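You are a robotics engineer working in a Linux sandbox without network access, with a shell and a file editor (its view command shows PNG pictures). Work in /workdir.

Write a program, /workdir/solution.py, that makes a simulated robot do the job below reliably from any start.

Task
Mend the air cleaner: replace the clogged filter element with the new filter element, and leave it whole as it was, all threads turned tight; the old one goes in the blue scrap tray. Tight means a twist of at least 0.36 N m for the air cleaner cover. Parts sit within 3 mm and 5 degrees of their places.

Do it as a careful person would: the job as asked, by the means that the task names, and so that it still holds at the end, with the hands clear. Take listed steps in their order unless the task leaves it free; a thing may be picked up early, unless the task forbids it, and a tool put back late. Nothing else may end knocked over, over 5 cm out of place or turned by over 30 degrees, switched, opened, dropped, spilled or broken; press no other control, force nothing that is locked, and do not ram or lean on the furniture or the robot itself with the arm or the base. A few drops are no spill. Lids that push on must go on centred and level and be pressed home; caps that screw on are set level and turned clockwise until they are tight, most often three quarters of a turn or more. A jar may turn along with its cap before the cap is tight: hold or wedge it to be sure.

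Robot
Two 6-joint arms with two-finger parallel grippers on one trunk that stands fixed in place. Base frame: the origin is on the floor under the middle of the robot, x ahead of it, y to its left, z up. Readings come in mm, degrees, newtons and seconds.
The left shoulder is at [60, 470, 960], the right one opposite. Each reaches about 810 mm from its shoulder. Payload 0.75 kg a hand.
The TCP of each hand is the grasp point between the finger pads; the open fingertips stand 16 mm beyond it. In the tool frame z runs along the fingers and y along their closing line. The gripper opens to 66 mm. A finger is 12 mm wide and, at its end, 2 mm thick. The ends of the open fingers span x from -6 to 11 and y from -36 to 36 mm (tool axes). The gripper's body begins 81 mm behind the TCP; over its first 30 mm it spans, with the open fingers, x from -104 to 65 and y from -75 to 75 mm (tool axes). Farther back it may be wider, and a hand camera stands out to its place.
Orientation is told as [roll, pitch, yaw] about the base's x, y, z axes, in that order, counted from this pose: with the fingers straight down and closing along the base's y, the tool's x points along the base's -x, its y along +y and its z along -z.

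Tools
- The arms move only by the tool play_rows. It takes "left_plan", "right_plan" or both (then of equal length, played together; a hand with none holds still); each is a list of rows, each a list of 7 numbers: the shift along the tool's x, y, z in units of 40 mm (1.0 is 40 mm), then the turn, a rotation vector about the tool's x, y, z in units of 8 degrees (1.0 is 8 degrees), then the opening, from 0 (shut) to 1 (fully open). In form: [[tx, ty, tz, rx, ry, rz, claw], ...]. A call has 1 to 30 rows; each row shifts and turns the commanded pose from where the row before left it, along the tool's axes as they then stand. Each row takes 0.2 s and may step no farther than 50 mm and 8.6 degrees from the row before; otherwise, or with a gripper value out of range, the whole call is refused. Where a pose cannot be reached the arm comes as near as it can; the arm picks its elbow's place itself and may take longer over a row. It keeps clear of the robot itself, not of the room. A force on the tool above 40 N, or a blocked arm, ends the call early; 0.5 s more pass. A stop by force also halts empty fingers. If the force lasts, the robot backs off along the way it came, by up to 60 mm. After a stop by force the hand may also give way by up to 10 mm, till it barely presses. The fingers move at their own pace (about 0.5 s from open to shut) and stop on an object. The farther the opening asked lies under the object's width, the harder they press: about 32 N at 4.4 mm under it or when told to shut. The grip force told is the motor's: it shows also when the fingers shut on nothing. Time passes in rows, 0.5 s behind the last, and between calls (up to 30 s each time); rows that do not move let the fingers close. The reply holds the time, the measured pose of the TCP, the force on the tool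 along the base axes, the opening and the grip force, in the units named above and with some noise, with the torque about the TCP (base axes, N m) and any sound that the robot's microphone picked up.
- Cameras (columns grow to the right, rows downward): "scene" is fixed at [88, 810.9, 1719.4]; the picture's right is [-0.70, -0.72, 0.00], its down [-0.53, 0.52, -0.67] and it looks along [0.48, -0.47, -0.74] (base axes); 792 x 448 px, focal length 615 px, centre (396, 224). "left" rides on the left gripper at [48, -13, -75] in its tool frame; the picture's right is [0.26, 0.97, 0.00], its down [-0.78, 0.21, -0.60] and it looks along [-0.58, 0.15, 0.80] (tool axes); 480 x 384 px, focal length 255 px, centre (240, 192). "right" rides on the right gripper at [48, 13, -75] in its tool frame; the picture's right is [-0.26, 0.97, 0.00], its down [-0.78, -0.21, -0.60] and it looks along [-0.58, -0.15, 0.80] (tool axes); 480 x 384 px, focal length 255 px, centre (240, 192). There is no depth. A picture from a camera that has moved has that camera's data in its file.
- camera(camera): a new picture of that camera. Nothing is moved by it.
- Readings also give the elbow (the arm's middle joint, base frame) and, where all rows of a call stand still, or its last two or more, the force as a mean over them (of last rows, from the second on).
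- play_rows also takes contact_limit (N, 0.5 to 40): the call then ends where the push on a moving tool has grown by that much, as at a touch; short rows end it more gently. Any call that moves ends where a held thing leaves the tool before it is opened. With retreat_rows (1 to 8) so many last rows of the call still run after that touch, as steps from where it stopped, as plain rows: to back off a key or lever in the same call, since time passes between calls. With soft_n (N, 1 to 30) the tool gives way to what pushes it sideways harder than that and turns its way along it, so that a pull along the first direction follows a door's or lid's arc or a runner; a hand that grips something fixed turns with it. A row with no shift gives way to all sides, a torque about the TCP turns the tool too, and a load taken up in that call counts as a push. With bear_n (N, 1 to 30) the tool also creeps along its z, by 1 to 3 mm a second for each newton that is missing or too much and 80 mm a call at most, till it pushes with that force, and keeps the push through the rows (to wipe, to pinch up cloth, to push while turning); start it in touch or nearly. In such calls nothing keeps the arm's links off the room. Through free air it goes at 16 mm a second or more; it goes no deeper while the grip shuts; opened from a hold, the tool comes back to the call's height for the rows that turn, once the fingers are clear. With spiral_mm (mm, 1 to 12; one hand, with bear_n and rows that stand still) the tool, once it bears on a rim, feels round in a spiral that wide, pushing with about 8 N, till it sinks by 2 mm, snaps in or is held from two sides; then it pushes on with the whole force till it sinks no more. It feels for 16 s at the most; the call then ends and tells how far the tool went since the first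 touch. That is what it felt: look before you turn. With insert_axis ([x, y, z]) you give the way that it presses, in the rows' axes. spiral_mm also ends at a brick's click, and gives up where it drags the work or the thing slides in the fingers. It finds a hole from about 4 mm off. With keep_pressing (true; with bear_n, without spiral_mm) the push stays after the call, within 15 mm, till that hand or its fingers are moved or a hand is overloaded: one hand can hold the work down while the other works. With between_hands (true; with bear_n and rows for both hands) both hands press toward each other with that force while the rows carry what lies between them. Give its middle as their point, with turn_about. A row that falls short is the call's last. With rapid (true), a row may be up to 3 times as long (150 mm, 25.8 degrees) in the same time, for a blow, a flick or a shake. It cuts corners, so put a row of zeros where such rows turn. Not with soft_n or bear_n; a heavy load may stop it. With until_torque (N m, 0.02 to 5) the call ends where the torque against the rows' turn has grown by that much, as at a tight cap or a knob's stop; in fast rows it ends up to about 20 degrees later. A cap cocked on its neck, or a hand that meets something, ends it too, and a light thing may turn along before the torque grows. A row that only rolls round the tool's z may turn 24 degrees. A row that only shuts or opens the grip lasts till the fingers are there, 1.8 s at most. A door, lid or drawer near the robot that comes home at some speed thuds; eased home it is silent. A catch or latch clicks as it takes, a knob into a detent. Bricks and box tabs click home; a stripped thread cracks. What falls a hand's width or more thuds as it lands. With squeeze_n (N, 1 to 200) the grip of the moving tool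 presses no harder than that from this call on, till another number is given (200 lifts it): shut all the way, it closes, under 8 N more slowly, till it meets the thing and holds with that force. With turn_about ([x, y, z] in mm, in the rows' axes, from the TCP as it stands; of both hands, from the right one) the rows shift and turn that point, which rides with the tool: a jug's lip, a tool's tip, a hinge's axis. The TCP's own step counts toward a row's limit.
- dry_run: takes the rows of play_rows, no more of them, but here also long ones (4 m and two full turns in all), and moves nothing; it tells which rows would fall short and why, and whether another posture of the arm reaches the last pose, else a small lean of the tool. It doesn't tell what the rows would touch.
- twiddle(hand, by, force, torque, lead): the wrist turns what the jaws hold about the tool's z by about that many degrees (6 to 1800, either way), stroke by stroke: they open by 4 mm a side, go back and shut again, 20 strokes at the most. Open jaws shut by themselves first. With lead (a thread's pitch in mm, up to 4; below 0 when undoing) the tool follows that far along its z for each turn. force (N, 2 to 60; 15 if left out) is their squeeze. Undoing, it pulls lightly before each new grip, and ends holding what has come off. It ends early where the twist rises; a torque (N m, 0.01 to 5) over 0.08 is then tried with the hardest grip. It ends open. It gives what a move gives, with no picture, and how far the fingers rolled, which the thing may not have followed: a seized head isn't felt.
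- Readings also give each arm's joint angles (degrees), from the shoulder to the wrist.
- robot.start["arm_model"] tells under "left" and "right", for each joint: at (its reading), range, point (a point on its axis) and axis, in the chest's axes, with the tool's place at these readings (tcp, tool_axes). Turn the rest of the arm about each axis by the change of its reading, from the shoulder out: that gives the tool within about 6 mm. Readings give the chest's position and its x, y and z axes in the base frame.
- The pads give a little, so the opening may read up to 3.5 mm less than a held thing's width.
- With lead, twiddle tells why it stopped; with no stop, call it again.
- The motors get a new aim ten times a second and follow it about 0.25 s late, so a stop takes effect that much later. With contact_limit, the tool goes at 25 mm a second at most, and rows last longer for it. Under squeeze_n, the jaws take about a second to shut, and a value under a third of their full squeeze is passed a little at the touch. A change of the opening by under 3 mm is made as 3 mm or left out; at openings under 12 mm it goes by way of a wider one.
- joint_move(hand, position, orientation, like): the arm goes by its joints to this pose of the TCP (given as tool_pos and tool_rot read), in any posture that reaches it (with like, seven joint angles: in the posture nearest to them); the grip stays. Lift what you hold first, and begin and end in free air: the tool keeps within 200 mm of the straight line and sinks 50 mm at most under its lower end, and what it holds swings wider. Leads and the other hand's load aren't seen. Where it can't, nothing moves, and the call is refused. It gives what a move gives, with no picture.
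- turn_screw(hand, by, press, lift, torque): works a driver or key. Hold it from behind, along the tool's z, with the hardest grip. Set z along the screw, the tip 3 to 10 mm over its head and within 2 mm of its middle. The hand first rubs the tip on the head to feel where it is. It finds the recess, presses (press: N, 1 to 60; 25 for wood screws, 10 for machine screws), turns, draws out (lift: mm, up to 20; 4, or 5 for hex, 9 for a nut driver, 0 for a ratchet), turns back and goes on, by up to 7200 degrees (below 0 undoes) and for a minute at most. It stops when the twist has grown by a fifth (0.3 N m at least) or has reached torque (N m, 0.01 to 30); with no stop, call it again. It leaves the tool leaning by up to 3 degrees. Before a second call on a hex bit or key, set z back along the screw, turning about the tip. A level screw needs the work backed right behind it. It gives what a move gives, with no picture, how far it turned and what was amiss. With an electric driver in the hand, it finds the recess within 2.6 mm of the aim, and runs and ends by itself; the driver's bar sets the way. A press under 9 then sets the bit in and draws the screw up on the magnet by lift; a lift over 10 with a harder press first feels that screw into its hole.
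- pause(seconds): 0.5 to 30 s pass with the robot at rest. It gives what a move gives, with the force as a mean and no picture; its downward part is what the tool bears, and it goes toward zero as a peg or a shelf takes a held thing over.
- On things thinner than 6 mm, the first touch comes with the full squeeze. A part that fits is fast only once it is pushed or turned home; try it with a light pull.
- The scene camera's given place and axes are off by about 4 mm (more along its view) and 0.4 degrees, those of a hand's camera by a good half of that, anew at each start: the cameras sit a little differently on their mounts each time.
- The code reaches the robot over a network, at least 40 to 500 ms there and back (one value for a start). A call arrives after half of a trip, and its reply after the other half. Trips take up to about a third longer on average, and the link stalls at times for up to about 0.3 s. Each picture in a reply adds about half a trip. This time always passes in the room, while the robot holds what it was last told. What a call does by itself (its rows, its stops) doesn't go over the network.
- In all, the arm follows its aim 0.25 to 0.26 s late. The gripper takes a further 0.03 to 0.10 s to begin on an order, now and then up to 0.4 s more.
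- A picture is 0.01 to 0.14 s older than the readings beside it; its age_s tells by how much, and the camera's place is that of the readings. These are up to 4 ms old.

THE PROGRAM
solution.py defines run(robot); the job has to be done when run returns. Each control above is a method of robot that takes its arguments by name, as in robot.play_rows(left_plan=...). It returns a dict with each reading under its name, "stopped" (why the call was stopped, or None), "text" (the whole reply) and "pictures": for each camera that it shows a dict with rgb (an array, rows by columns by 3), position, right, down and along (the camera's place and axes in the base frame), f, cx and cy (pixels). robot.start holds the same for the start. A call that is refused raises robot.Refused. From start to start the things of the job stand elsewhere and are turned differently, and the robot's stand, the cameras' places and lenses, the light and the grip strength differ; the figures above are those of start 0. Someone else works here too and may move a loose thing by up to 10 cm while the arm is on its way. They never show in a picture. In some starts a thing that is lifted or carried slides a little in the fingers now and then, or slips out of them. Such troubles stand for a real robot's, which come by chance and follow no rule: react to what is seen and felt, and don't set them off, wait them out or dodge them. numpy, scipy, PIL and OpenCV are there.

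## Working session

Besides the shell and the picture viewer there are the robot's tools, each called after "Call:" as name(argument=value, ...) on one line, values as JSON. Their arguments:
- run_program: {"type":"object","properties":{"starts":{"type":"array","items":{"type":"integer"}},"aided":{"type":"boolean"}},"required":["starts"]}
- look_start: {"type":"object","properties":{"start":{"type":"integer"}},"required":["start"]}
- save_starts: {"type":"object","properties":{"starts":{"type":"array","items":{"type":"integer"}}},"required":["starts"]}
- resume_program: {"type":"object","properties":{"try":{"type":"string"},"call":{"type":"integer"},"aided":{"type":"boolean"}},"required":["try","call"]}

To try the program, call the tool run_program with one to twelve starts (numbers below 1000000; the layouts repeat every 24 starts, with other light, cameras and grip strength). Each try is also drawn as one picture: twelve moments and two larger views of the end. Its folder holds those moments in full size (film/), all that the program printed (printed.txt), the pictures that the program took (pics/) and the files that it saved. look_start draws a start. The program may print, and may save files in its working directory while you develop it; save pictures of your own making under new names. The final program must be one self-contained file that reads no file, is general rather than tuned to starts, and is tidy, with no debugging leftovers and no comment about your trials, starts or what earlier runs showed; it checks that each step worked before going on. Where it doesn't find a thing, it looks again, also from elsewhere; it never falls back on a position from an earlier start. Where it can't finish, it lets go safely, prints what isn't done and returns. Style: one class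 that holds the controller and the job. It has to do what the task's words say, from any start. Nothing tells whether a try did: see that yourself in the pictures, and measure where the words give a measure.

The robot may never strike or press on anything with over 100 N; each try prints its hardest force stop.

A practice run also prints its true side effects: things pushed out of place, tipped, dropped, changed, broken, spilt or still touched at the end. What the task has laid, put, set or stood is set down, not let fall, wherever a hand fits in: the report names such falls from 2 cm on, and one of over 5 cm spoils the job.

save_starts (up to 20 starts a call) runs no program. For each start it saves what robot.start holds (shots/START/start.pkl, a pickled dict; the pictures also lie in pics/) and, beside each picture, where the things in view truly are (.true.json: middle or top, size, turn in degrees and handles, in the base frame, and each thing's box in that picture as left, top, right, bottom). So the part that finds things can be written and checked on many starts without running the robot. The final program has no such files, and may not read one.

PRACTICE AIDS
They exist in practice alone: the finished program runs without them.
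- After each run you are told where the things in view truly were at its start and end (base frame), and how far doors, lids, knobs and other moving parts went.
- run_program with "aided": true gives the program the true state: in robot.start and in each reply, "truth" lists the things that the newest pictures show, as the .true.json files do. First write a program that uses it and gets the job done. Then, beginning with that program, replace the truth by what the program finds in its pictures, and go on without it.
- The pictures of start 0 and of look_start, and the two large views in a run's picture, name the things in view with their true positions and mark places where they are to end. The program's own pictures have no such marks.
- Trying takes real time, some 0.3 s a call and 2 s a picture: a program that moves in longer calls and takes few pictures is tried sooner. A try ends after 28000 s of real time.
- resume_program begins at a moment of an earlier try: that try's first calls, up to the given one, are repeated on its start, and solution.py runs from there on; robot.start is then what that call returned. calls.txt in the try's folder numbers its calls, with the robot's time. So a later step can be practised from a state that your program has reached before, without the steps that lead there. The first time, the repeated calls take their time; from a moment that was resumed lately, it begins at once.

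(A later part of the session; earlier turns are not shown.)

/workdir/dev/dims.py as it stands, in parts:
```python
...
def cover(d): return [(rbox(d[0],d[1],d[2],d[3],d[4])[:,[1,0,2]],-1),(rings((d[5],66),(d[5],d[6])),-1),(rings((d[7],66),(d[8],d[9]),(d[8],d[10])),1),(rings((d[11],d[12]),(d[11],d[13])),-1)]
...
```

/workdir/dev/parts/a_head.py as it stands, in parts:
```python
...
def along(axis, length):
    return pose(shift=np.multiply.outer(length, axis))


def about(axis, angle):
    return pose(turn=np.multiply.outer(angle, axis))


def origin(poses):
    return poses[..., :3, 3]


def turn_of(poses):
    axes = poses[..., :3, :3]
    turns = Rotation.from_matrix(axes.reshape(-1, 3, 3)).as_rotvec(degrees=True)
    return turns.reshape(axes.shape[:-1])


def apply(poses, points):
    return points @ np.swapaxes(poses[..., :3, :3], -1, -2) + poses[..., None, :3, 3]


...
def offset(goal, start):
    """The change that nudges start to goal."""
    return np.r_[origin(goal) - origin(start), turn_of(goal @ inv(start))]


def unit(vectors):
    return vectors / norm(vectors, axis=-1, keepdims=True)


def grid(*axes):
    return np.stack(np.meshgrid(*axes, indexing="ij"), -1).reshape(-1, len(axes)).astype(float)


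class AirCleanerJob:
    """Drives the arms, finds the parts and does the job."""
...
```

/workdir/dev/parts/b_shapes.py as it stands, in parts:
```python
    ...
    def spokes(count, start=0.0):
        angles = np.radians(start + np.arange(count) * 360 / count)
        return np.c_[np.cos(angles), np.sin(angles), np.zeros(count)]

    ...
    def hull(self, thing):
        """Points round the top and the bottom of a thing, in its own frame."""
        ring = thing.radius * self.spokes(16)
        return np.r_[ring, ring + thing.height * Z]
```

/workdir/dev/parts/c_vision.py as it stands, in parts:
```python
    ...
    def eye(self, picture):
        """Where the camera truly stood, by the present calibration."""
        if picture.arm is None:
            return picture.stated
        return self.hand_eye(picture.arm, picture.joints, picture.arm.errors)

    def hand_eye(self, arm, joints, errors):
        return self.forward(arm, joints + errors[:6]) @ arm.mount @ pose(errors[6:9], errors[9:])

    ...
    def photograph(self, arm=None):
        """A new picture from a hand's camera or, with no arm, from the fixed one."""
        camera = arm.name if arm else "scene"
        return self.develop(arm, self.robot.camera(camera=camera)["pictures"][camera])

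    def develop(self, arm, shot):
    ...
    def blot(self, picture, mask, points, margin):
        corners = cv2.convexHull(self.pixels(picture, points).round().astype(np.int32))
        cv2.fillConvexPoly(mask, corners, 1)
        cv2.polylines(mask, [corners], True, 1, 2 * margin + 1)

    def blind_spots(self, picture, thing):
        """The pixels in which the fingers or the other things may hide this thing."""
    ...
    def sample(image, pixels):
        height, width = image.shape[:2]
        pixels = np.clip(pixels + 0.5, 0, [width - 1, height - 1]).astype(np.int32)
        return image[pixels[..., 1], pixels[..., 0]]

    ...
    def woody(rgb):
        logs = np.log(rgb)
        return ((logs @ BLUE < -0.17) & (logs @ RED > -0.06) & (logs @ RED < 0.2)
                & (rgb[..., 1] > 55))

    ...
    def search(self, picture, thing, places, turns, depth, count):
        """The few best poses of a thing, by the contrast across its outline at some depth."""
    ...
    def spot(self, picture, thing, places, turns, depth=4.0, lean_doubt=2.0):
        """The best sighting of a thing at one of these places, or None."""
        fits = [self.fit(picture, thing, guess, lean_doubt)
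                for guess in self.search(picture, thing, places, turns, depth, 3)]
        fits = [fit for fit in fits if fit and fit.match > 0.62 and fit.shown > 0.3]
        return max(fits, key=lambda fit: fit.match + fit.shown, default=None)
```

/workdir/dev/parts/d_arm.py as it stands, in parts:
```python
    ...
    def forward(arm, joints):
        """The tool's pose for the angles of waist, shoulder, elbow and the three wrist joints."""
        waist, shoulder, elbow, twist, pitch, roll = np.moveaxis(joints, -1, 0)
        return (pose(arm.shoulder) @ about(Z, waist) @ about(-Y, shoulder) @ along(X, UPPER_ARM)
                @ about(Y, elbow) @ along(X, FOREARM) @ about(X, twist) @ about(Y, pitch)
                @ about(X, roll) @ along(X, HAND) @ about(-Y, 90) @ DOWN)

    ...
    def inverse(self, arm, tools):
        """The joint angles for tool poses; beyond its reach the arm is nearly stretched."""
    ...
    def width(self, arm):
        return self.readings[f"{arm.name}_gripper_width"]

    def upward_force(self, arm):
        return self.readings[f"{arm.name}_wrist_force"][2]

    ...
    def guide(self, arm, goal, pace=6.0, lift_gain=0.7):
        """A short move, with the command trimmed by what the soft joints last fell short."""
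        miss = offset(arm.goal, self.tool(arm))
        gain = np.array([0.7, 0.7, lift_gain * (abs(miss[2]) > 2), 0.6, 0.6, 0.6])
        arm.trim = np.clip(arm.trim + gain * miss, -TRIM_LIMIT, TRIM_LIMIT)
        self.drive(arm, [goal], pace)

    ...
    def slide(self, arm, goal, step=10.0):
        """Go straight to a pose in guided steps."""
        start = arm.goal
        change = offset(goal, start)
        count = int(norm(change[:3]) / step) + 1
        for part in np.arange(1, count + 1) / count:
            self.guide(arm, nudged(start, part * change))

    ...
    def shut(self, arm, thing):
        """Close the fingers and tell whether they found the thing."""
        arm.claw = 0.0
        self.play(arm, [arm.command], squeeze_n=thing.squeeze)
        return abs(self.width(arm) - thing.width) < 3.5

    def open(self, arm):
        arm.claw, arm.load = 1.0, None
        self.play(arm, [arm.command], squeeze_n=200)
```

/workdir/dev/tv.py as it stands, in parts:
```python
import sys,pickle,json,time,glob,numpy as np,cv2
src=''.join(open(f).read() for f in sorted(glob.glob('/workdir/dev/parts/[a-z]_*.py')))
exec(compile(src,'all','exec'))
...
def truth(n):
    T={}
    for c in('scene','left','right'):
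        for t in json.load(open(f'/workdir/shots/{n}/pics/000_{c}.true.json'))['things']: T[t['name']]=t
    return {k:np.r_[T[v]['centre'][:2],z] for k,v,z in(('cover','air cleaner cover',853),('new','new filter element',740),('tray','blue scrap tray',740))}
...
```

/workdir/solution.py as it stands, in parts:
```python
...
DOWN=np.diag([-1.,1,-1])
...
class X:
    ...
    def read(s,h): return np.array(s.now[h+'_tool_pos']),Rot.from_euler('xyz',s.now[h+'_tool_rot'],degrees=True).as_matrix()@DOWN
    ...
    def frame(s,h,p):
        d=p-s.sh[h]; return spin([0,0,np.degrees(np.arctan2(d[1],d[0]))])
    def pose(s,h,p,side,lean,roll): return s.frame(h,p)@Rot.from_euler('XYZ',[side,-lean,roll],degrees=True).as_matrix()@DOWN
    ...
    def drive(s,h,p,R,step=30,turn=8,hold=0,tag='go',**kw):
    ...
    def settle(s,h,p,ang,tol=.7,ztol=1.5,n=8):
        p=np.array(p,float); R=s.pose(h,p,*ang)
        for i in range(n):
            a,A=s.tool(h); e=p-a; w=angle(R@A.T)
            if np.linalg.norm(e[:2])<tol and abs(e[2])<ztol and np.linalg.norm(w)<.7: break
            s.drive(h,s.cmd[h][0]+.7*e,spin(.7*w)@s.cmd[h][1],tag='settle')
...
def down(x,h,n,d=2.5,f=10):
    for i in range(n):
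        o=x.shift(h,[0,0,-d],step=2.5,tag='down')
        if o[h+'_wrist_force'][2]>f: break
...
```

```bash
cd /workdir/dev/parts; cat > e_plan.py <<'E'
    # ------------------------------------------------------------------------------ planning

    def obstacles(self, ignore=()):
        """Upright columns as front, back, right, left, top and rounding; the first is soft."""
        rows = [(0, 2000, -2000, 2000, self.bench, 0), (-500, 190, -2000, 2000, 835, 0)]
        if self.seat is None:
            return np.array([(350, 2000, -2000, 2000, 1020, 0)] + rows, float)
        x, y, z = self.seat
        rows = [np.r_[np.add(box, [x, x, y, y, z]), 0] for box in [BACKDROP] + ENGINE] + rows
        rows.append((x, x, y, y, z + 4, 48))
        rows.append((x, x, y, y, z + STUD_TOP, 10))
        held = [arm.load for arm in self.arms]
        for thing in self.things:
            if thing.pose is not None and not any(thing is t for t in (*ignore, *held)):
                points = apply(thing.pose, self.hull(thing))
                x, y, _ = points.mean(0)
                radius = norm(points[:, :2] - [x, y], axis=1).max()
                rows.append((x, x, y, y, points[:, 2].max(), radius))
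                if thing is self.cover:
                    x, y, z = origin(thing.pose @ along(Z, 91))
                    rows.append((x, x, y, y, z, 24))
        return np.array(rows, float)

    def hand_points(self):
        """Points on the fingers, the gripper's body, its camera and the wrist."""
        fingers = [np.linspace([2, 36 * side, 16], [x, y * side, -81], 6)
                   for side in (-1, 1) for x, y in ((30, 36), (-26, 36), (0, 75))]
        face = grid(np.linspace(-104, 65, 6), np.linspace(-75, 75, 5), [-81])
        back = grid([-104, -20, 65], [-75, 0, 75], [-125])
        wrist = [50 * self.spokes(6) - Z * depth for depth in (170, 230)]
        return np.concatenate([*fingers, face, back, *wrist, grid([40, 65], [-25, 25], [-60])])

    @staticmethod
    def gaps(points, obstacles):
        """For stacks of points, the least distance to each obstacle; negative inside it."""
        x, y, z = np.moveaxis(points.astype(np.float32), -1, 0)
        gaps = []
        for front, back, right, left, top, rounding in obstacles.astype(np.float32):
            dx, dy = np.maximum(front - x, x - back), np.maximum(right - y, y - left)
            aside = np.where((dx > 0) & (dy > 0), np.hypot(dx, dy), np.maximum(dx, dy)) - rounding
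            above = z - top
            gap = np.where((aside > 0) & (above > 0), np.hypot(aside, above),
                           np.maximum(aside, above))
            gaps.append(gap.min(-1))
        return np.stack(gaps, -1)

    def crowding(self, tools, points, ignore=()):
        """The cost of coming close to things, with points given in the tool's frame."""
        gaps = self.gaps(apply(tools, points), self.obstacles(ignore))
        cost = (np.maximum(36 - gaps, 0) / 10) ** 2
        return 0.3 * cost[..., 0] + np.sum(cost[..., 1:] + 200 * (gaps[..., 1:] < 4), -1)

    def effort(self, arm, tools, ignore=()):
        """The cost of tool poses: awkward joints, a stretched arm and crowding."""
        _, shoulder, _, twist, pitch, roll = np.moveaxis(self.inverse(arm, tools), -1, 0)
        span = norm(self.wrist(arm, tools), axis=-1)
        cost = np.abs(twist) / 40 + np.abs(roll) / 200 + (np.maximum(span - 565, 0) / 25) ** 2
        possible = ((span < REACH + 1) & (span > 210) & (shoulder > 13) & (np.abs(twist) < 80)
                    & (pitch > 15) & (pitch < 120) & (np.abs(roll) < 168))
        cost[~possible] = 1000
        cost[possible] += self.crowding(tools[possible], self.hand_points(), ignore)
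        return cost

    @staticmethod
    def stance(arm, point, lean, swing=0, roll=0):
        """The tool at a point, leaning away from the shoulder or in a direction swung from that."""
        away = point - arm.shoulder
        heading = np.degrees(np.arctan2(away[1], away[0])) + swing
        return pose(point) @ about(Z, heading) @ about(-Y, lean) @ DOWN @ about(Z, roll)

    def within_reach(self, arm, tool, pivot):
        """The tool's pose, tipped about a pivot toward the shoulder as little as will do."""
        axis = unit(np.cross(pivot - arm.shoulder, Z))
        tools = pose(pivot) @ about(axis, np.arange(0, 15, 0.25)) @ pose(-pivot) @ tool
        excess = np.maximum(norm(self.wrist(arm, tools), axis=-1) - REACH, 0)
        return tools[excess.argmin()]

    def travel(self, arm, goal):
        """Go to a pose by the least crowded of some raised paths, with the other arm away."""
        for other in self.arms:
            if other is not arm and norm(origin(other.goal) - origin(self.home(other))) > 60:
                self.route(other, self.home(other))
        self.route(arm, goal)

    def home(self, arm):
        return self.stance(arm, arm.shoulder + [230, 70 * arm.side, 150], 0)

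    def route(self, arm, goal):
        points = self.hand_points()
        if arm.load:
            points = np.r_[points, apply(arm.grasp, self.hull(arm.load))]

        def cost(starts, ends, samples):
            path = self.forward(arm, np.linspace(*np.broadcast_arrays(starts, ends), samples))
            length = norm(np.diff(origin(path), axis=0), axis=-1).sum(0)
            return (length + 10) * (0.5 + self.crowding(path, points).mean(0))

        ends, corners = self.inverse(arm, np.array([arm.goal, goal])), []
        for end in (arm.goal, goal):
            detours = grid([0, 50], [0, 40, 90, 150, 220])
            inward = unit((arm.shoulder - origin(end)) * [1, 1, 0])
            shifts = np.r_[detours @ [inward, Z], [-60 * end[:3, 2], 60 * (Z - end[:3, 2])]]
            corners.append(self.inverse(arm, pose(shifts) @ end))
        total = (cost(ends[0], corners[0], 8)[:, None] + cost(corners[1], ends[1], 8)
                 + cost(corners[0][:, None], corners[1], 20))
        first, second = np.unravel_index(total.argmin(), total.shape)
        vias = self.forward(arm, np.array([corners[0][first], corners[1][second]]))
        arm.trim = np.zeros(6)
        self.drive(arm, [*vias, goal], 22 if arm.load else 34, rest=1)

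    def look_at(self, arm, point, distance, lean=0, swing=0, roll=0):
        """A picture of a point, with the tool aimed at it as nearly in the given way as can be."""
        leans, swings, extras = grid(np.arange(0, 75, 5), np.arange(-60, 61, 15), [0, 30, 70]).T
        tools = self.stance(arm, point, leans, swings, roll) @ along(-Z, distance + extras)
        cost = (self.effort(arm, tools) + np.abs(leans - lean) / 10 + np.abs(swings - swing) / 20
                + extras / 30)
        if cost.min() > 100:
            return None
        self.travel(arm, tools[cost.argmin()])
        return self.photograph(arm)

    def plan(self, thing, rests, arms, exact=False):
        """The best arm and grasp for taking a thing and standing it at one of some places."""
        if thing is self.cover:
            leans = flips = np.zeros(1)
            grasps = (along(Z, WING_GRIP) @ DOWN)[None]
            sides = about(Z, [0, 180])
        else:
            leans, flips = grid(np.arange(0, 71, 7.5), [0, 180]).T
            grasps = along(Z, ELEMENT_GRIP) @ about(-Y, leans) @ DOWN @ about(Z, flips)
            sides = about(Z, np.arange(0, 360, 12))
            if thing.pose[2, 2] < 0.5:
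                sides = np.r_[sides, along(Z, thing.height) @ about(X, 180) @ sides]
        # Beyond a moderate lean the camera must be on top to see how the thing sits in the hand.
        handicap = leans / 20 + exact * 100 * (leans > np.where(flips, 55, 31))
        picks = thing.pose @ sides[:, None] @ grasps
        rests = (np.array(rests)[:, None] @ about(Z, np.arange(0, 360, 12))).reshape(-1, 4, 4)
        best = None
        for arm in arms:
            taking = self.handling(arm, thing, picks, thing.pose)
            leaving = self.handling(arm, thing, rests[:, None] @ grasps, rests[0])
            cost = taking.min(0) + leaving.min(0) + handicap
            grasp = cost.argmin()
            if best is None or cost[grasp] < best.cost:
                best = Record(arm=arm, cost=cost[grasp], rest=rests[leaving[:, grasp].argmin()],
                              hold=sides[taking[:, grasp].argmin()] @ grasps[grasp],
                              grasp=inv(grasps[grasp]), lean=leans[grasp], flip=flips[grasp])
        return best

    def handling(self, arm, thing, tools, place):
        """The cost of taking or leaving a thing at a place with these tool poses."""
        cost = self.effort(arm, tools, [thing])
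        hopeful = cost < 100
        lifted = along(Z, self.hover(place)) @ tools[hopeful]
        backed = tools[hopeful] @ along(-Z, 50)
        cost[hopeful] += (self.effort(arm, lifted, [thing]) + self.effort(arm, backed, [thing])) / 2
        return cost

    def on_seat(self, place):
        miss = origin(place) - self.seat
        return norm(miss[:2]) < 25 and abs(miss[2]) < 30

    def hover(self, place):
        """How high a thing is lifted straight up from a place to be clear of it."""
        return STUD_TOP + 13 if self.on_seat(place) else 50

    def free_spots(self, thing):
        """Bare places on the bench, well away from everything, that the nearer arm reaches."""
        spots = grid(self.seat[0] + np.arange(-90, 81, 17), np.arange(-520, 521, 20), [self.bench])
        patch = spots[:, None] + np.r_[65 * self.spokes(12), 30 * self.spokes(6)]
        bare = np.zeros(patch.shape[:2], bool)
        for picture in self.pictures:
            pixels = self.pixels(picture, apply(inv(self.eye(picture)), patch))
            bare |= self.sample(self.woody(picture.rgb) & (picture.blind == 0), pixels)
        others = self.obstacles([thing])
        gaps = self.gaps(spots[:, None], others[others[:, 4] > self.bench])
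        cost = (np.sum((np.maximum(130 - gaps, 0) / 30) ** 2, 1) + 60 * (1 - bare.mean(1))
                + np.maximum(norm((spots - self.near.shoulder)[:, :2], axis=1) - 480, 0) / 20
                + norm(spots - self.seat, axis=1) / 100)
        chosen = []
        limit = cost.min() + 4
        while len(chosen) < 5 and cost.min() < limit:
            chosen.append(spots[cost.argmin()])
            cost[norm(spots - chosen[-1], axis=1) < 60] = np.inf
        return pose(chosen)

E
cat > f_find.py <<'E'
    # ------------------------------------------------------------------- finding and measuring

    def is_like(self, fit, thing):
        """Whether a fitted element has the colours of this one: the new one is the yellower."""
        if thing is not self.old and thing is not self.new:
            return True
        mask = np.zeros_like(fit.picture.blind)
        self.blot(fit.picture, mask, apply(fit.seen, self.hull(thing)), 0)
        rgb = fit.picture.rgb[mask > fit.picture.blind]
        fit.yellow = np.median(np.log(rgb[:, 1] / rgb[:, 2]))
        return (fit.yellow > 0.42) == (thing is self.new)

    def scan(self, picture, thing, around=None):
        """Search a picture for a thing that stands near a point or anywhere on the bench."""
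        step = 10 if thing is self.tray else 5
        if around is None:
            height = self.bench + SEAT_HEIGHT * (self.seat is None and thing is self.cover)
            places = grid(np.arange(190, 720, step), np.arange(-620, 620, step), [height])
        else:
            span = np.arange(-130, 131, step)
            places = around + grid(span, span, [0])
        return self.spot(picture, thing, places, about(Z, thing.yaws), 0.9 * step)

    def survey(self):
        """New pictures of the bench, from the fixed camera and then from both hands."""
        yield self.photograph()
        for arm in self.arms:
            for x, y, swing in ((370, 280, 0), (380, 80, 0), (480, 150, 30), (300, 150, -30),
                                (450, -50, 0), (350, 480, 0)):
                picture = self.look_at(arm, np.array([x, y * arm.side, self.bench]), 340, 20, swing)
                if picture:
                    yield picture
        self.travel(self.arms[0], self.home(self.arms[0]))
        yield self.photograph()

    def find(self, thing):
        """Look around until the thing is seen."""
        thing.pose = None
        for picture in self.survey():
            self.pictures.append(picture)
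            fit = self.scan(picture, thing)
            if fit:
                thing.pose = self.levelled(fit.pose, self.bench if self.seat is not None else None)
                return
        raise RuntimeError(f"the {thing.name} is nowhere to be seen")

    @staticmethod
    def levelled(place, height=None):
        """The upright pose with the same heading, optionally at a given height."""
        level = pose(origin(place), Z * np.degrees(np.arctan2(place[1, 0], place[0, 0])))
        if height is not None:
            level[2, 3] = height
        return level

    def observe(self, arm, thing, picture=None):
        """Look closely for a thing where it is thought to be, and note where it is."""
        picture = picture or self.photograph(arm)
        span = np.arange(-12, 13, 4)
        places = origin(thing.pose) + grid(span, span, [-8, 0, 8])
        turns = about(Z, thing.yaws) @ pose(turn=turn_of(thing.pose))
        fit = (self.spot(picture, thing, places, turns, lean_doubt=4)
               or self.scan(picture, thing, origin(thing.pose)))
        if fit:
            if fit.pose[:3, 0] @ thing.pose[:3, 0] < 0:
                fit.pose = fit.pose @ about(Z, 180)
            thing.pose = fit.pose
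        return fit

    def check_hold(self, arm):
        """See how the held thing sits in the fingers, in which it may have slid or tipped."""
        picture, thing = self.photograph(arm), arm.load
        tool = self.tool(arm)
        span = np.arange(-15, 16, 3)
        places = apply(tool, grid(span, [0], span))
        fits = []
        for tips in ([0], np.arange(-32, 33, 8)):
            for tip in tips:
                held = about(Y, tip) @ arm.grasp
                turn = pose(turn=turn_of(tool @ held))
                fits.append(self.spot(picture, thing, places + tool[:3, :3] @ origin(held),
                                      turn[None], 3, lean_doubt=5))
            fit = max(filter(None, fits), key=lambda fit: fit.match + fit.shown, default=None)
            if fit and fit.match > 0.8:
                break
        if fit is None:
            raise RuntimeError(f"the {thing.name} cannot be made out in the {arm.name} hand")
        arm.grasp = inv(tool) @ fit.pose

    def note_sighting(self, fit):
        """Fit the arms' errors and the seat's place anew, with one more view of the cover."""
        keep = np.eye(6)
        keep[3:, 3:] -= np.outer(fit.seen[:3, 2], fit.seen[:3, 2])
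        spread = keep @ fit.spread @ keep + np.diag([0.3 ** 2] * 3 + [0.25 ** 2] * 3)
        fit.weight = inv(np.linalg.cholesky(spread))
        self.sightings.append(fit)

        def misfit(values):
            errors, seat = values[:24].reshape(2, 12), values[24:]
            misses = [(errors / DOUBT).ravel()]
            for arm, own in zip(self.arms, errors):
                fits = [fit for fit in self.sightings if fit.picture.arm is arm]
                if fits:
                    joints = np.array([fit.picture.joints for fit in fits])
                    seen = np.array([fit.seen for fit in fits])
                    expected = inv(self.hand_eye(arm, joints, own)) @ pose(seat)
                    miss = np.c_[origin(expected) - origin(seen),
                                 np.degrees(np.cross(seen[:, :3, 2], expected[:, :3, 2]))]
                    misses += [fit.weight @ row for fit, row in zip(fits, miss)]
            return np.concatenate(misses)

        values = np.concatenate([arm.errors for arm in self.arms] + [self.seat])
        result = least_squares(misfit, values, loss="soft_l1", f_scale=2, max_nfev=40)
        values, self.misfit = result.x, result.fun
        for arm, errors in zip(self.arms, values[:24].reshape(2, 12)):
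            arm.goal = self.forward(arm, self.inverse(arm, arm.goal) + (errors - arm.errors)[:6])
            arm.errors = errors
        self.seat = values[24:]
        self.bench = self.seat[2] - SEAT_HEIGHT
        self.cover.pose = self.levelled(self.eye(fit.picture) @ fit.seen)
        self.cover.pose[:3, 3] = self.seat

    def calibrate(self, arm):
        """Learn an arm's errors from views of the cover while that is still screwed down."""
        views = [(130, 20, 0, 0), (85, 35, 30 * arm.side, 0), (85, 35, -45 * arm.side, 0),
                 (75, 0, 0, 110), (75, 0, 0, -110), (60, 0, 0, 0),
                 (110, 25, 0, 60), (110, 25, 0, -60), (160, 10, 0, 0)]
        for distance, lean, swing, roll in views:
            if sum(fit.picture.arm is arm for fit in self.sightings) >= 6:
                return
            picture = self.look_at(arm, self.seat + 66 * Z, distance, lean, swing, roll)
            fit = picture and self.observe(arm, self.cover, picture)
            if fit:
                self.pictures.append(picture)
                self.note_sighting(fit)
        if sum(fit.picture.arm is arm for fit in self.sightings) < 4:
            raise RuntimeError(f"the {arm.name} hand had too few good views of the cover")

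E
cat > g_handle.py <<'E'
    # ------------------------------------------------------------------------------ handling

    def backed(self, arm, tool, distance):
        return self.within_reach(arm, tool @ along(-Z, distance), origin(tool))

    def holding(self, arm, place):
        """The tool pose that holds the load at a place, tipped a little if the reach needs it."""
        return self.within_reach(arm, place @ inv(arm.grasp), origin(place))

    def approach(self, arm, thing, hold):
        """Bring the open fingers round a thing; gives up if that is not where it was."""
        planned = thing.pose
        self.travel(arm, self.backed(arm, planned @ hold, 85))
        for distance in (50, 0):
            fit = self.observe(arm, thing)
            if fit is None or norm((origin(fit.pose) - origin(planned))[:2]) > 25:
                if fit is None:
                    thing.pose = None
                return False
            if fit.pose[2, 2] > np.cos(np.radians(4)):
                middle = origin(fit.pose @ along(Z, thing.height))
                thing.pose = self.levelled(fit.pose)
                thing.pose[:3, 3] = middle - thing.height * Z
            goal = self.backed(arm, thing.pose @ hold, distance)
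            self.slide(arm, goal, 12 if distance else 9)
            self.settle(arm, goal, 1.2, 3)
        return True

    def pick(self, thing, planner):
        """Take a thing by the grasp that the planner gives, and lift it clear."""
        for _ in range(5):
            if thing.pose is None:
                self.find(thing)
            plan = planner()
            if plan.cost > 90:
                raise RuntimeError(f"no hand can get at the {thing.name}")
            arm = plan.arm
            if not self.approach(arm, thing, plan.hold):
                continue
            if self.shut(arm, thing):
                arm.load, arm.grasp = thing, plan.grasp
                self.lift(arm)
                return plan
            self.let_go(arm)
        raise RuntimeError(f"the {thing.name} could not be gripped")

    def lift(self, arm):
        """Raise the load straight up until it is clear of where it stood."""
        start = arm.goal @ arm.grasp
        for height in np.linspace(0, self.hover(start), 8)[1:]:
            self.guide(arm, self.holding(arm, along(Z, height) @ start), 8)

    def let_go(self, arm):
        thing = arm.load
        if thing:
            thing.pose = self.tool(arm) @ arm.grasp
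        self.open(arm)
        self.slide(arm, self.backed(arm, arm.goal, 55), 15)

    def lower(self, arm, rest, tolerance):
        """Lower the load onto a place until it is borne; tells how high above it that was."""
        def above(height):
            return self.holding(arm, along(Z, height) @ rest)

        top = self.hover(rest)
        self.check_hold(arm)
        self.slide(arm, above(top))
        self.settle(arm, above(top), 2 * tolerance, 6)
        for height in np.linspace(top, 18, int(top / 12) + 1)[1:]:
            self.guide(arm, above(height))
            if self.upward_force(arm) > 14:
                raise RuntimeError(f"the {arm.load.name} met something on its way down")
        self.check_hold(arm)
        self.guide(arm, above(14))
        self.settle(arm, above(14), tolerance)
        forces = [2.0, 4.0]
        for height in np.arange(11, -25, -3):
            self.guide(arm, above(height), 3, lift_gain=0)
            force = self.upward_force(arm)
            if force > np.median(forces) + 5:
                return origin(self.tool(arm) @ arm.grasp)[2] - rest[2, 3]
            forces.append(force)
        raise RuntimeError(f"nothing bore the {arm.load.name} where it was to stand")

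    def carry(self, arm, rest):
        self.travel(arm, self.holding(arm, along(Z, self.hover(rest) + 12) @ rest))

    def set_down(self, arm, rest, tolerance=3.0):
        self.lower(arm, rest, tolerance)
        self.guide(arm, along(Z, 3) @ arm.goal, lift_gain=0)
        self.let_go(arm)

    def put_aside(self, arm):
        """Stand the load on a free part of the bench."""
        thing = arm.load
        rests = (self.free_spots(thing)[:, None] @ about(Z, np.arange(0, 360, 12))).reshape(-1, 4, 4)
        rest = rests[self.handling(arm, thing, rests @ inv(arm.grasp), rests[0]).argmin()]
        self.carry(arm, rest)
        self.set_down(arm, rest)

    # -------------------------------------------------------------------------- the cover's thread

    def wing_grip(self, arm, roll):
        """The tool pose on the wing of the cover on the stud, with the wrist near some roll."""
        centred = self.levelled(self.cover.pose)
        centred[:2, 3] = self.seat[:2]
        tools = centred @ along(Z, WING_GRIP) @ DOWN @ about(Z, [0, 180])
        return tools[np.abs(self.inverse(arm, tools)[:, 5] - roll).argmin()]

    def grip_wing(self, arm):
        goal = arm.goal
        for raised in (0, 3, -3):
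            self.settle(arm, along(Z, raised) @ goal, 1.2, 2.5)
            if self.shut(arm, self.cover):
                return
            self.open(arm)
        raise RuntimeError("the cover's wing could not be gripped")

    def wrist_roll(self, arm):
        return self.inverse(arm, arm.command)[5]

    def comes_free(self, arm):
        """Pull lightly on the gripped cover and tell whether it rises."""
        start, height = arm.goal, self.tool(arm)[2, 3]
        for pull in range(6, 35, 4):
            self.guide(arm, self.within_reach(arm, along(Z, pull) @ start, self.seat), lift_gain=0)
            if self.upward_force(arm) < -14:
                break
            if self.tool(arm)[2, 3] > height + 6:
                return True
        self.guide(arm, start, lift_gain=0)
        return False

    def unscrew(self, arm):
        self.travel(arm, self.backed(arm, self.wing_grip(arm, 60), 45))
        if not self.observe(arm, self.cover):
            raise RuntimeError("the cover was not seen on the air cleaner")
        self.slide(arm, self.wing_grip(arm, self.wrist_roll(arm)))
        for stroke in range(24):
            self.grip_wing(arm)
            self.roll(arm, -90 - self.wrist_roll(arm))
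            if stroke >= 3 and self.comes_free(arm):
                arm.load, arm.grasp = self.cover, inv(along(Z, WING_GRIP) @ DOWN)
                return
            self.open(arm)
            self.roll(arm, 180)
            arm.goal = along(Z, 0.6) @ arm.goal
        raise RuntimeError("the cover does not come off")

    def tighten(self, arm):
        for stroke in range(20):
            stopped = self.roll(arm, 90 - self.wrist_roll(arm), 10, until_torque=0.2)
            if stopped:
                for _ in range(12):
                    self.roll(arm, 3)
                    if abs(self.readings[f"{arm.name}_wrist_torque"][2]) > 0.5:
                        break
                self.open(arm)
                self.observe(arm, self.cover)
                return
            self.open(arm)
            self.roll(arm, -180)
            self.observe(arm, self.cover)
            arm.goal = self.wing_grip(arm, -90)
            self.grip_wing(arm)
        raise RuntimeError("the cover does not get tight")

E
cat > h_job.py <<'E'
    # ------------------------------------------------------------------------------- the job

    def take_stock(self):
        """Find the parts and calibrate both arms."""
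        shots = self.robot.start["pictures"]
        self.pictures = [self.develop(arm, shots[arm.name]) for arm in self.arms]
        self.pictures.append(self.develop(None, shots["scene"]))
        for thing in (self.cover, self.tray, self.new):
            fits = filter(None, (self.scan(picture, thing) for picture in self.pictures))
            fit = max(fits, key=lambda fit: fit.match + fit.shown, default=None)
            if fit:
                thing.pose = self.levelled(fit.pose, None if thing is self.cover else self.bench)
            else:
                self.find(thing)
            self.seat = origin(self.cover.pose)
        self.near, far = sorted(self.arms, key=lambda arm: norm(arm.shoulder - self.seat))
        self.calibrate(far)
        self.calibrate(self.near)

    def take_cover_off(self):
        arm = self.near
        self.unscrew(arm)
        self.old.pose = pose(self.seat + ELEMENT_SEAT * Z)
        self.lift(arm)
        self.put_aside(arm)

    def scrap_old_element(self):
        def planner():
            return self.plan(self.old, [along(Z, 4) @ self.tray.pose], self.arms)

        picture = self.look_at(self.arms[0], origin(self.tray.pose), 260, 15)
        self.observe(self.arms[0], self.tray, picture)
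        self.tray.pose = self.levelled(self.tray.pose, self.bench)
        plan = self.pick(self.old, planner)
        self.carry(plan.arm, plan.rest)
        self.observe(plan.arm, self.tray)
        self.set_down(plan.arm, plan.rest)
        self.observe(plan.arm, self.old)

    def fit_new_element(self):
        def planner():
            return self.plan(self.new, [pose(self.seat + ELEMENT_SEAT * Z)], self.arms, exact=True)

        plan = self.pick(self.new, planner)
        self.carry(plan.arm, plan.rest)
        self.set_down(plan.arm, plan.rest, 0.7)
        self.observe(plan.arm, self.new)

    def put_cover_on(self):
        arm = self.near

        def planner():
            return self.plan(self.cover, [pose(self.seat)], [arm])

        self.pick(self.cover, planner)
        rest = self.stance(arm, self.seat + WING_GRIP * Z, 0, roll=-90) @ arm.grasp
        self.carry(arm, rest)
        self.lower(arm, along(Z, 5) @ rest, 0.7)
        self.tighten(arm)
        self.let_go(arm)

    def run(self):
        self.take_stock()
        self.take_cover_off()
        self.scrap_old_element()
        self.fit_new_element()
        self.put_cover_on()
        self.travel(self.near, self.home(self.near))


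def run(robot):
    AirCleanerJob(robot).run()
E
python - <<'E'
import re
p='/workdir/dev/parts/c_vision.py'; s=open(p).read()
s=s.replace("""        fits = [fit for fit in fits if fit and fit.match > 0.62 and fit.shown > 0.3]
""","""        fits = [fit for fit in fits
                if fit and fit.match > 0.62 and fit.shown > 0.3 and self.is_like(fit, thing)]
""")
open(p,'w').write(s)
E
cat > /workdir/dev/debug.py <<'E'


# ---- development logging (not in the final program)
import pickle, traceback, time
np.set_printoptions(precision=1, suppress=True, linewidth=220)
class Debug(AirCleanerJob):
    def __init__(s, robot):
        s.out = open('out.txt', 'w'); s.n = 0; s.ctx = []; s.k = 0
        super().__init__(robot)
    def say(s, *a): print(*a, file=s.out, flush=True)
    def rel(s, p): return p - (s.seat if s.seat is not None else 0)
    def play(s, arm, commands, **o):
        import inspect
        why = '/'.join(f.function for f in inspect.stack(0)[1:7] if f.function not in ('drive', 'guide', 'inner', 'run', 'route', '<module>', 'attempt'))[:36]
        r = super().play(arm, commands, **o); s.n += (len(commands) + 29) // 30
        R = s.readings; t = s.tool(arm); h = arm.name
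        txt = [l for l in R['text'].split('\n') if not l.startswith(('left', 'right', 'clock', 'chest'))]
        s.say(' ', s.n, h[0], why, 't%.0f' % R['clock'], s.rel(origin(t)), 'err', -offset(arm.goal, t), 'trim', arm.trim[:3], 'j7 %.0f' % s.inverse(arm, t)[5], 'F', R[h + '_wrist_force'], 'Tz', R[h + '_wrist_torque'][2], 'w', s.width(arm), R[h + '_finger_force'], *txt)
        return r
    def photograph(s, arm=None):
        p = super().photograph(arm); s.n += 1; p.n = s.n; return p
    def spot(s, picture, thing, *a, **k):
        f = super().spot(picture, thing, *a, **k)
        n = getattr(picture, 'n', 0)
        if f: s.say('SEE', n, thing.name, s.rel(origin(f.pose)), 'top', s.rel(origin(f.pose @ along(Z, thing.height))), 'tilt', np.degrees(f.pose[:2, 2]), 'yaw %.0f' % np.degrees(np.arctan2(f.pose[1, 0], f.pose[0, 0])), 'm %.2f s %.2f n %d y %.2f' % (f.match, f.shown, f.count, getattr(f, 'yellow', 0)), 'sd', np.sqrt(np.diag(f.spread)))
        else: s.say('SEE', n, thing.name, 'none')
        s.k += 1
        rec = dict(picture=Record(**{k: v for k, v in vars(picture).items() if k not in ('arm', 'rgb')}), hand=picture.arm and picture.arm.name, eye=s.eye(picture), thing=thing.name, args=a, kw=k, seen=f and f.seen, blind=s.blind_spots(picture, thing), n=n)
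        if len(a[0]) < 5000: pickle.dump(rec, open('spot%03d.pkl' % s.k, 'wb'))
        return f
    def note_sighting(s, fit):
        super().note_sighting(fit)
        s.say('CAL', s.seat, fit.picture.arm.name, fit.picture.arm.errors, 'rms %.2f max %.1f' % (np.sqrt(np.mean(s.misfit[24:] ** 2)), np.abs(s.misfit[24:]).max()))
    def plan(s, thing, *a, **k):
        p = super().plan(thing, *a, **k)
        s.say('PLAN', thing.name, p.arm.name, 'cost %.1f lean %.0f flip %.0f' % (p.cost, p.lean, p.flip), 'from', s.rel(origin(thing.pose)), 'to', s.rel(origin(p.rest)))
        return p
    def check_hold(s, arm):
        g = arm.grasp; super().check_hold(arm); s.say('HOLD', origin(inv(arm.grasp)), 'change', offset(arm.grasp, g))
    def lower(s, *a, **k):
        h = super().lower(*a, **k); s.say('TOUCH %.1f' % h); return h


def run(robot):
    job = Debug(robot)
    try:
        job.run()
    except Exception:
        job.say(traceback.format_exc()); print(traceback.format_exc()[-600:])
E
cat > /workdir/dev/build.sh <<'E'
#!/bin/sh
cd /workdir; cat dev/parts/[a-z]_*.py > solution.py
[ "$1" = final ] || cat dev/debug.py >> solution.py
python -m py_compile solution.py && wc -l solution.py
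E
chmod +x /workdir/dev/build.sh
cat > /workdir/dev/t.py <<'E'
exec(open('/workdir/dev/tv.py').read())
for n in range(int(sys.argv[1]),int(sys.argv[2])):
    J=job(n); T=truth(n); t=time.time()
    J.seat=T['cover']; J.new.pose=pose(T['new']); J.tray.pose=pose(T['tray']); J.cover.pose=pose(J.seat)
    J.near,far=sorted(J.arms,key=lambda a:norm(a.shoulder-J.seat))
    sh=J.robot.start['pictures']; J.pictures=[J.develop(a,sh[a.name]) for a in J.arms]+[J.develop(None,sh['scene'])]
    sp=J.free_spots(J.cover); J.cover.pose=sp[0]; J.old.pose=pose(J.seat-Z)
    p=J.plan(J.old,[along(Z,4)@J.tray.pose],J.arms); J.old.pose=p.rest
    q=J.plan(J.new,[pose(J.seat-Z)],J.arms,True); q2=J.plan(J.new,J.free_spots(J.new),J.arms); J.new.pose=q.rest
    c=J.plan(J.cover,[pose(J.seat)],[J.near])
    f=lambda p:'%s c%.0f l%.0f f%.0f'%(p.arm.name[0],p.cost,p.lean,p.flip)
    print(n,J.near.name[0],J.seat[:2],'park',origin(sp[0])[:2],'old',f(p),'| new',f(q),'| relay',f(q2),origin(q2.rest)[:2],'| cover',f(c),'%.1fs'%(time.time()-t),flush=True)
E
cd /workdir; (OMP_NUM_THREADS=1 python dev/t.py 0 12 > /tmp/o1 2>&1 & OMP_NUM_THREADS=1 python dev/t.py 12 24 > /tmp/o2 2>&1; wait); cat /tmp/o1 /tmp/o2 | sed 's/  */ /g'
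```

```text
0 l [470. 140.] park [516. 520.] old l c18 l30 f180 | new r c19 l52 f180 | relay r c7 l30 f180 [380. -40.] | cover l c7 l0 f0 0.3s
1 l [370. 40.] park [314. 180.] old l c19 l45 f180 | new r c9 l22 f180 | relay l c7 l38 f0 [314. 480.] | cover l c7 l0 f0 0.3s
2 r [ 370. -160.] park [ 348. -340.] old r c18 l30 f0 | new r c31 l45 f180 | relay r c27 l45 f180 [ 297. -500.] | cover r c7 l0 f0 0.2s
3 l [420. 40.] park [466. 480.] old l c17 l45 f180 | new l c14 l30 f0 | relay l c10 l30 f0 [330. 520.] | cover l c1000 l0 f0 0.2s
4 l [470. 90.] park [380. 200.] old l c17 l45 f180 | new r c18 l45 f180 | relay r c14 l38 f180 [431. -80.] | cover l c1006 l0 f0 0.2s
5 l [370. 40.] park [314. 380.] old l c19 l22 f0 | new r c10 l30 f180 | relay l c13 l52 f0 [297. 520.] | cover l c7 l0 f0 0.2s
6 l [320. 90.] park [298. 520.] old l c20 l45 f180 | new r c13 l22 f180 | relay r c8 l22 f180 [298. -60.] | cover l c6 l0 f0 0.2s
7 l [370. 90.] park [331. 440.] old l c19 l0 f0 | new r c10 l30 f180 | relay r c3 l0 f0 [297. -40.] | cover l c6 l0 f0 0.3s
8 l [370. 40.] park [331. 460.] old l c18 l0 f0 | new r c10 l15 f0 | relay r c2 l0 f0 [ 297. -100.] | cover l c7 l0 f0 0.3s
9 l [370. 40.] park [314. 460.] old l c18 l0 f0 | new r c9 l30 f180 | relay r c2 l0 f0 [ 297. -100.] | cover l c7 l0 f0 0.2s
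10 r [370. -10.] park [ 365. -400.] old l c19 l22 f0 | new r c10 l8 f180 | relay r c2 l0 f180 [ 450. -520.] | cover r c1001 l0 f0 0.3s
11 l [370. 40.] park [314. 440.] old l c18 l0 f0 | new r c12 l30 f180 | relay r c7 l22 f180 [ 297. -100.] | cover l c7 l0 f0 0.2s
12 l [370. 40.] park [314. 320.] old l c20 l22 f180 | new r c10 l15 f0 | relay l c8 l38 f0 [314. 480.] | cover l c7 l0 f0 0.3s
13 l [370. 140.] park [433. 520.] old l c16 l38 f180 | new r c13 l38 f180 | relay r c3 l8 f180 [314. -60.] | cover l c7 l0 f0 0.3s
14 l [420. 40.] park [449. 380.] old l c20 l22 f0 | new r c13 l30 f180 | relay l c1000 l0 f0 [330. 340.] | cover l c1000 l0 f0 0.2s
15 l [370. 40.] park [314. 340.] old l c20 l22 f180 | new r c10 l30 f180 | relay l c13 l45 f0 [297. 500.] | cover l c7 l0 f0 0.2s
16 r [370. -10.] park [ 314. -240.] old l c19 l22 f0 | new r c240 l22 f180 | relay r c232 l22 f180 [ 331. -460.] | cover r c1000 l0 f0 0.2s
17 l [420. 90.] park [483. 500.] old l c17 l38 f180 | new r c12 l38 f180 | relay r c8 l38 f180 [330. -40.] | cover l c7 l0 f0 0.2s
18 l [370. 40.] park [399. 520.] old l c17 l45 f180 | new r c13 l38 f180 | relay r c9 l30 f180 [ 297. -100.] | cover l c7 l0 f0 0.2s
19 r [420. -60.] park [ 347. -380.] old l c18 l45 f180 | new r c8 l8 f0 | relay r c1 l0 f180 [ 381. -520.] | cover r c507 l0 f0 0.2s
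20 l [420. 140.] park [483. 500.] old l c18 l30 f180 | new r c13 l45 f180 | relay r c5 l15 f180 [330. -40.] | cover l c7 l0 f0 0.3s
21 l [420. 40.] park [483. 400.] old l c18 l30 f180 | new r c11 l22 f0 | relay l c1000 l0 f0 [415. 520.] | cover l c1001 l0 f0 0.3s
22 r [370. -60.] park [ 314. -220.] old l c17 l38 f180 | new r c224 l15 f180 | relay r c217 l15 f180 [ 297. -420.] | cover r c6 l0 f0 0.3s
23 l [370. 40.] park [433. 460.] old l c18 l0 f0 | new r c10 l15 f0 | relay l c8 l22 f0 [280. 400.] | cover l c8 l0 f0 0.2s
```

```bash
cd /workdir; cat > dev/ed.py <<'E'
import glob
def sub(old,new,count=1):
    hits=[p for p in sorted(glob.glob('/workdir/dev/parts/[a-z]_*.py'))+['/workdir/dev/debug.py'] if old in open(p).read()]
    assert len(hits)==1,(hits,old)
    s=open(hits[0]).read(); assert count==0 or s.count(old)==count,(s.count(old),old)
    open(hits[0],'w').write(s.replace(old,new))
def fn(name,new):
    "replace a whole method"
    import re
    hits=[p for p in sorted(glob.glob('/workdir/dev/parts/[a-z]_*.py')) if f'    def {name}(' in open(p).read()]
    assert len(hits)==1,(hits,name)
    s=open(hits[0]).read()
    m=re.search(r'(    @staticmethod\n)?    def %s\(.*?(?=^    def |^    @|^    # ---|^\ndef |\Z)'%name,s,re.S|re.M)
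    open(hits[0],'w').write(s[:m.start()]+(new.strip('\n')+'\n\n' if new else '')+s[m.end():])
E
python - <<'E'
import sys; sys.path.insert(0,'/workdir/dev')
from ed import *
sub("200 * (gaps[..., 1:] < 4)","200 * (gaps[..., 1:] < 2)")
fn('plan','''
    def plan(self, thing, rests, exact=False):
        """The best arm and grasp for taking an element and standing it at one of some places."""
        leans, flips = grid(np.arange(0, 71, 7.5), [0, 180, -180]).T
        grasps = along(Z, ELEMENT_GRIP) @ about(-Y, leans) @ DOWN @ about(Z, flips)
        sides = spins = about(Z, np.arange(0, 360, 12))
        if thing.pose[2, 2] < 0.5:
            sides = np.r_[spins, along(Z, thing.height) @ about(X, 180) @ spins]
        rests = (np.array(rests)[:, None] @ spins).reshape(-1, 4, 4)
        # Beyond a moderate lean the camera must be on top to see how the thing sits in the hand.
        handicap = (leans / 12 + 1.5 * (flips != 0)
                    + 100 * exact * (leans > np.where(flips, 46, 31)))
        plans = []
        for arm in self.arms:
            taking, leaving = (
                self.handling(arm, thing, tools, place)
                + 1000 * (self.inverse(arm, tools)[..., 5] * flips < 0)
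                for tools, place in ((thing.pose @ sides[:, None] @ grasps, thing.pose),
                                     (rests[:, None] @ grasps, rests[0])))
            cost = taking.min(0) + leaving.min(0) + handicap
            best = cost.argmin()
            plans.append(Record(arm=arm, cost=cost[best], rest=rests[leaving[:, best].argmin()],
                                hold=sides[taking[:, best].argmin()] @ grasps[best],
                                grasp=inv(grasps[best]), lean=leans[best], flip=flips[best]))
        return min(plans, key=lambda plan: plan.cost)

    def plan_cover(self):
        """How the nearer arm takes the cover by its wing."""
        holds = along(Z, WING_GRIP) @ DOWN @ about(Z, [0, 180])
        cost = self.handling(self.near, self.cover, self.cover.pose @ holds, self.cover.pose)
        hold = holds[cost.argmin()]
        return Record(arm=self.near, cost=cost.min(), hold=hold, grasp=inv(hold), lean=0, flip=0, rest=hold)

    def plan_scrapping(self):
        return self.plan(self.old, [along(Z, 4) @ self.tray.pose])

    def plan_fitting(self):
        return self.plan(self.new, [pose(self.seat + ELEMENT_SEAT * Z)], exact=True)

    def hindrance(self, thing, spot):
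        """How awkward the moves of the elements would be with the cover standing at a spot."""
        if thing is not self.cover or self.new.pose is None or self.old.pose is None:
            return 0
        obstacle = Record(**{**vars(thing), "pose": spot})
        self.things.append(obstacle)
        cost = min(self.plan_scrapping().cost, 200) + min(self.plan_fitting().cost, 200)
        self.things.pop()
        return cost
''')
sub("if thing is self.cover:\n                    x, y, z = origin(thing.pose @ along(Z, 91))","if thing.name == self.cover.name:\n                    x, y, z = origin(thing.pose @ along(Z, 91))")
sub("""        chosen = []
        limit = cost.min() + 4
        while len(chosen) < 5 and cost.min() < limit:
            chosen.append(spots[cost.argmin()])
            cost[norm(spots - chosen[-1], axis=1) < 60] = np.inf
        return pose(chosen)
""","""        chosen, costs = [], []
        limit = cost.min() + 8
        while len(chosen) < 8 and cost.min() < limit:
            chosen.append(spots[cost.argmin()])
            costs.append(cost.min() + self.hindrance(thing, pose(chosen[-1])))
            cost[norm(spots - chosen[-1], axis=1) < 60] = np.inf
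        return pose([chosen[i] for i in np.argsort(costs) if costs[i] < min(costs) + 3])
""")
sub("""        def planner():
            return self.plan(self.old, [along(Z, 4) @ self.tray.pose], self.arms)

""","")
sub("self.pick(self.old, planner)","self.pick(self.old, self.plan_scrapping)")
sub("""        def planner():
            return self.plan(self.new, [pose(self.seat + ELEMENT_SEAT * Z)], self.arms, exact=True)

        plan = self.pick(self.new, planner)""","        plan = self.pick(self.new, self.plan_fitting)")
sub("""
        def planner():
            return self.plan(self.cover, [pose(self.seat)], [arm])

        self.pick(self.cover, planner)""","        self.pick(self.cover, self.plan_cover)")
sub("        s.say('PLAN'","        if len(s.things) == 4: s.say('PLAN'")
s=open('/workdir/dev/t.py').read()
s=s.replace("sp=J.free_spots(J.cover); J.cover.pose=sp[0]; J.old.pose=pose(J.seat-Z)","J.old.pose=pose(J.seat-Z); J.near.load=J.cover; sp=J.free_spots(J.cover); J.near.load=None; J.cover.pose=sp[0]")
s=s.replace("J.plan(J.old,[along(Z,4)@J.tray.pose],J.arms)","J.plan_scrapping()").replace("J.plan(J.new,[pose(J.seat-Z)],J.arms,True)","J.plan_fitting()").replace("J.free_spots(J.new),J.arms","J.free_spots(J.new)").replace("J.plan(J.cover,[pose(J.seat)],[J.near])","J.plan_cover()")
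open('/workdir/dev/tp.py','w').write(s)
E
(OMP_NUM_THREADS=1 python dev/tp.py 0 12 > /tmp/o1 2>&1 & OMP_NUM_THREADS=1 python dev/tp.py 12 24 > /tmp/o2 2>&1; wait); cat /tmp/o1 /tmp/o2 | sed 's/  */ /g'; dev/build.sh
```

```text
0 l [470. 140.] park [516. 520.] old l c18 l8 f0 | new r c115 l52 f0 | relay r c9 l30 f-180 [380. -40.] | cover l c0 l0 f0 1.0s
1 l [370. 40.] park [314. 180.] old l c20 l0 f0 | new r c11 l15 f0 | relay l c9 l38 f0 [314. 480.] | cover l c0 l0 f0 1.3s
2 r [ 370. -160.] park [ 348. -340.] old r c19 l30 f0 | new r c34 l45 f-180 | relay r c44 l45 f0 [ 297. -500.] | cover r c2 l0 f0 1.1s
3 l [420. 40.] park [466. 480.] old l c19 l8 f0 | new l c15 l30 f0 | relay l c11 l30 f0 [330. 520.] | cover l c0 l0 f0 1.0s
4 l [470. 90.] park [380. 200.] old l c19 l8 f0 | new r c21 l45 f-180 | relay r c16 l38 f-180 [431. -80.] | cover l c6 l0 f0 0.8s
5 l [370. 40.] park [314. 380.] old l c19 l0 f0 | new r c11 l15 f0 | relay l c15 l52 f0 [297. 520.] | cover l c0 l0 f0 1.2s
6 l [320. 90.] park [298. 520.] old l c22 l15 f180 | new r c16 l22 f-180 | relay r c12 l38 f0 [298. -60.] | cover l c0 l0 f0 1.0s
7 l [370. 90.] park [331. 440.] old l c19 l0 f0 | new r c12 l30 f0 | relay r c3 l0 f0 [297. -40.] | cover l c0 l0 f0 1.2s
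8 l [370. 40.] park [331. 460.] old l c18 l0 f0 | new r c11 l15 f0 | relay r c2 l0 f0 [ 297. -100.] | cover l c0 l0 f0 1.3s
9 l [370. 40.] park [314. 460.] old l c18 l0 f0 | new r c11 l15 f0 | relay r c2 l0 f0 [ 297. -100.] | cover l c0 l0 f0 1.2s
10 r [370. -10.] park [ 365. -400.] old l c19 l22 f0 | new r c12 l8 f0 | relay r c2 l0 f0 [ 331. -240.] | cover r c1 l0 f0 1.3s
11 l [370. 40.] park [314. 440.] old l c18 l0 f0 | new r c14 l22 f-180 | relay l c38 l52 f0 [450. 420.] | cover l c0 l0 f0 1.2s
12 l [370. 40.] park [314. 320.] old l c22 l30 f0 | new r c10 l15 f0 | relay l c9 l38 f0 [314. 480.] | cover l c0 l0 f0 1.3s
13 l [370. 140.] park [433. 520.] old l c18 l0 f0 | new r c16 l38 f-180 | relay r c5 l8 f-180 [314. -60.] | cover l c1 l0 f0 1.1s
14 l [420. 40.] park [449. 380.] old l c20 l22 f0 | new r c15 l30 f180 | relay l c1000 l0 f0 [330. 340.] | cover l c0 l0 f0 1.1s
15 l [370. 40.] park [314. 340.] old l c22 l30 f0 | new r c11 l15 f0 | relay l c14 l45 f0 [297. 500.] | cover l c0 l0 f0 1.4s
16 r [370. -10.] park [ 314. -360.] old l c19 l22 f0 | new r c19 l38 f-180 | relay r c19 l30 f-180 [ 382. -220.] | cover r c0 l0 f0 1.2s
17 l [420. 90.] park [483. 500.] old l c18 l0 f0 | new r c15 l38 f-180 | relay r c13 l45 f0 [330. -40.] | cover l c1 l0 f0 1.2s
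18 l [370. 40.] park [399. 520.] old l c18 l0 f0 | new r c15 l38 f-180 | relay r c13 l45 f0 [ 297. -100.] | cover l c0 l0 f0 0.9s
19 r [420. -60.] park [ 347. -380.] old r c20 l38 f0 | new r c9 l0 f0 | relay r c1 l0 f0 [ 347. -220.] | cover r c0 l0 f0 0.9s
20 l [420. 140.] park [483. 500.] old l c18 l0 f0 | new r c16 l45 f-180 | relay r c7 l15 f-180 [330. -40.] | cover l c1 l0 f0 1.2s
21 l [420. 40.] park [483. 400.] old l c19 l8 f0 | new r c12 l22 f0 | relay l c1000 l0 f0 [415. 520.] | cover l c1 l0 f0 1.2s
22 r [370. -60.] park [ 365. -500.] old l c20 l45 f0 | new r c21 l30 f-180 | relay r c15 l30 f-180 [ 297. -340.] | cover r c0 l0 f0 1.3s
23 l [370. 40.] park [433. 460.] old l c18 l0 f0 | new r c10 l15 f0 | relay l c9 l22 f0 [280. 400.] | cover l c1 l0 f0 1.3s
1120 solution.py
```

Call:
run_program(starts=[1])

```text
start 1: the program ran to its end; ended at 385 s after 286 calls; force stops 1, the hardest at 48 N; side effects: none; picture: runs/010_start1/film.png
truly, at the start (base frame, mm): new filter element middle [288.0, -180.0, 771.0], turned -71.0 degrees; air cleaner cover middle [370.0, 40.0, 900.0], turned -90.0 degrees; intake scrap top [454.0, 310.0, 744.0], turned -120.0 degrees; blue scrap tray middle [454.0, 310.0, 755.0], turned -120.0 degrees
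truly, at the end (base frame, mm): air cleaner cover middle [370.0, 40.0, 904.0], turned -172.0 degrees; clogged filter element middle [451.0, 311.0, 775.0], turned -4.0 degrees; intake scrap top [454.0, 310.0, 744.0], turned -120.0 degrees; blue scrap tray middle [454.0, 310.0, 755.0], turned -120.0 degrees
g(Z, raised) @ goal, 1.2, 2.5)
    ~~~~~~~~~~~^^^^^^^^^^^^^^^^^^^^^^^^^^^^^^^^^^^^^^^^
  File "solution.py", line 472, in settle
    self.guide(arm, goal)
    ~~~~~~~~~~^^^^^^^^^^^
  File "solution.py", line 464, in guide
    self.drive(arm, [goal], pace)
    ~~~~~~~~~~^^^^^^^^^^^^^^^^^^^
  File "solution.py", line 450, in drive
    raise RuntimeError(f"the {arm.name} arm was stopped: {stopped}")
RuntimeError: the left arm was stopped: stopped in row 9 (left hand): the force on the tool passed its limit at 48 N (the readings are from after the stop); the commanded pose is now the measured one
```

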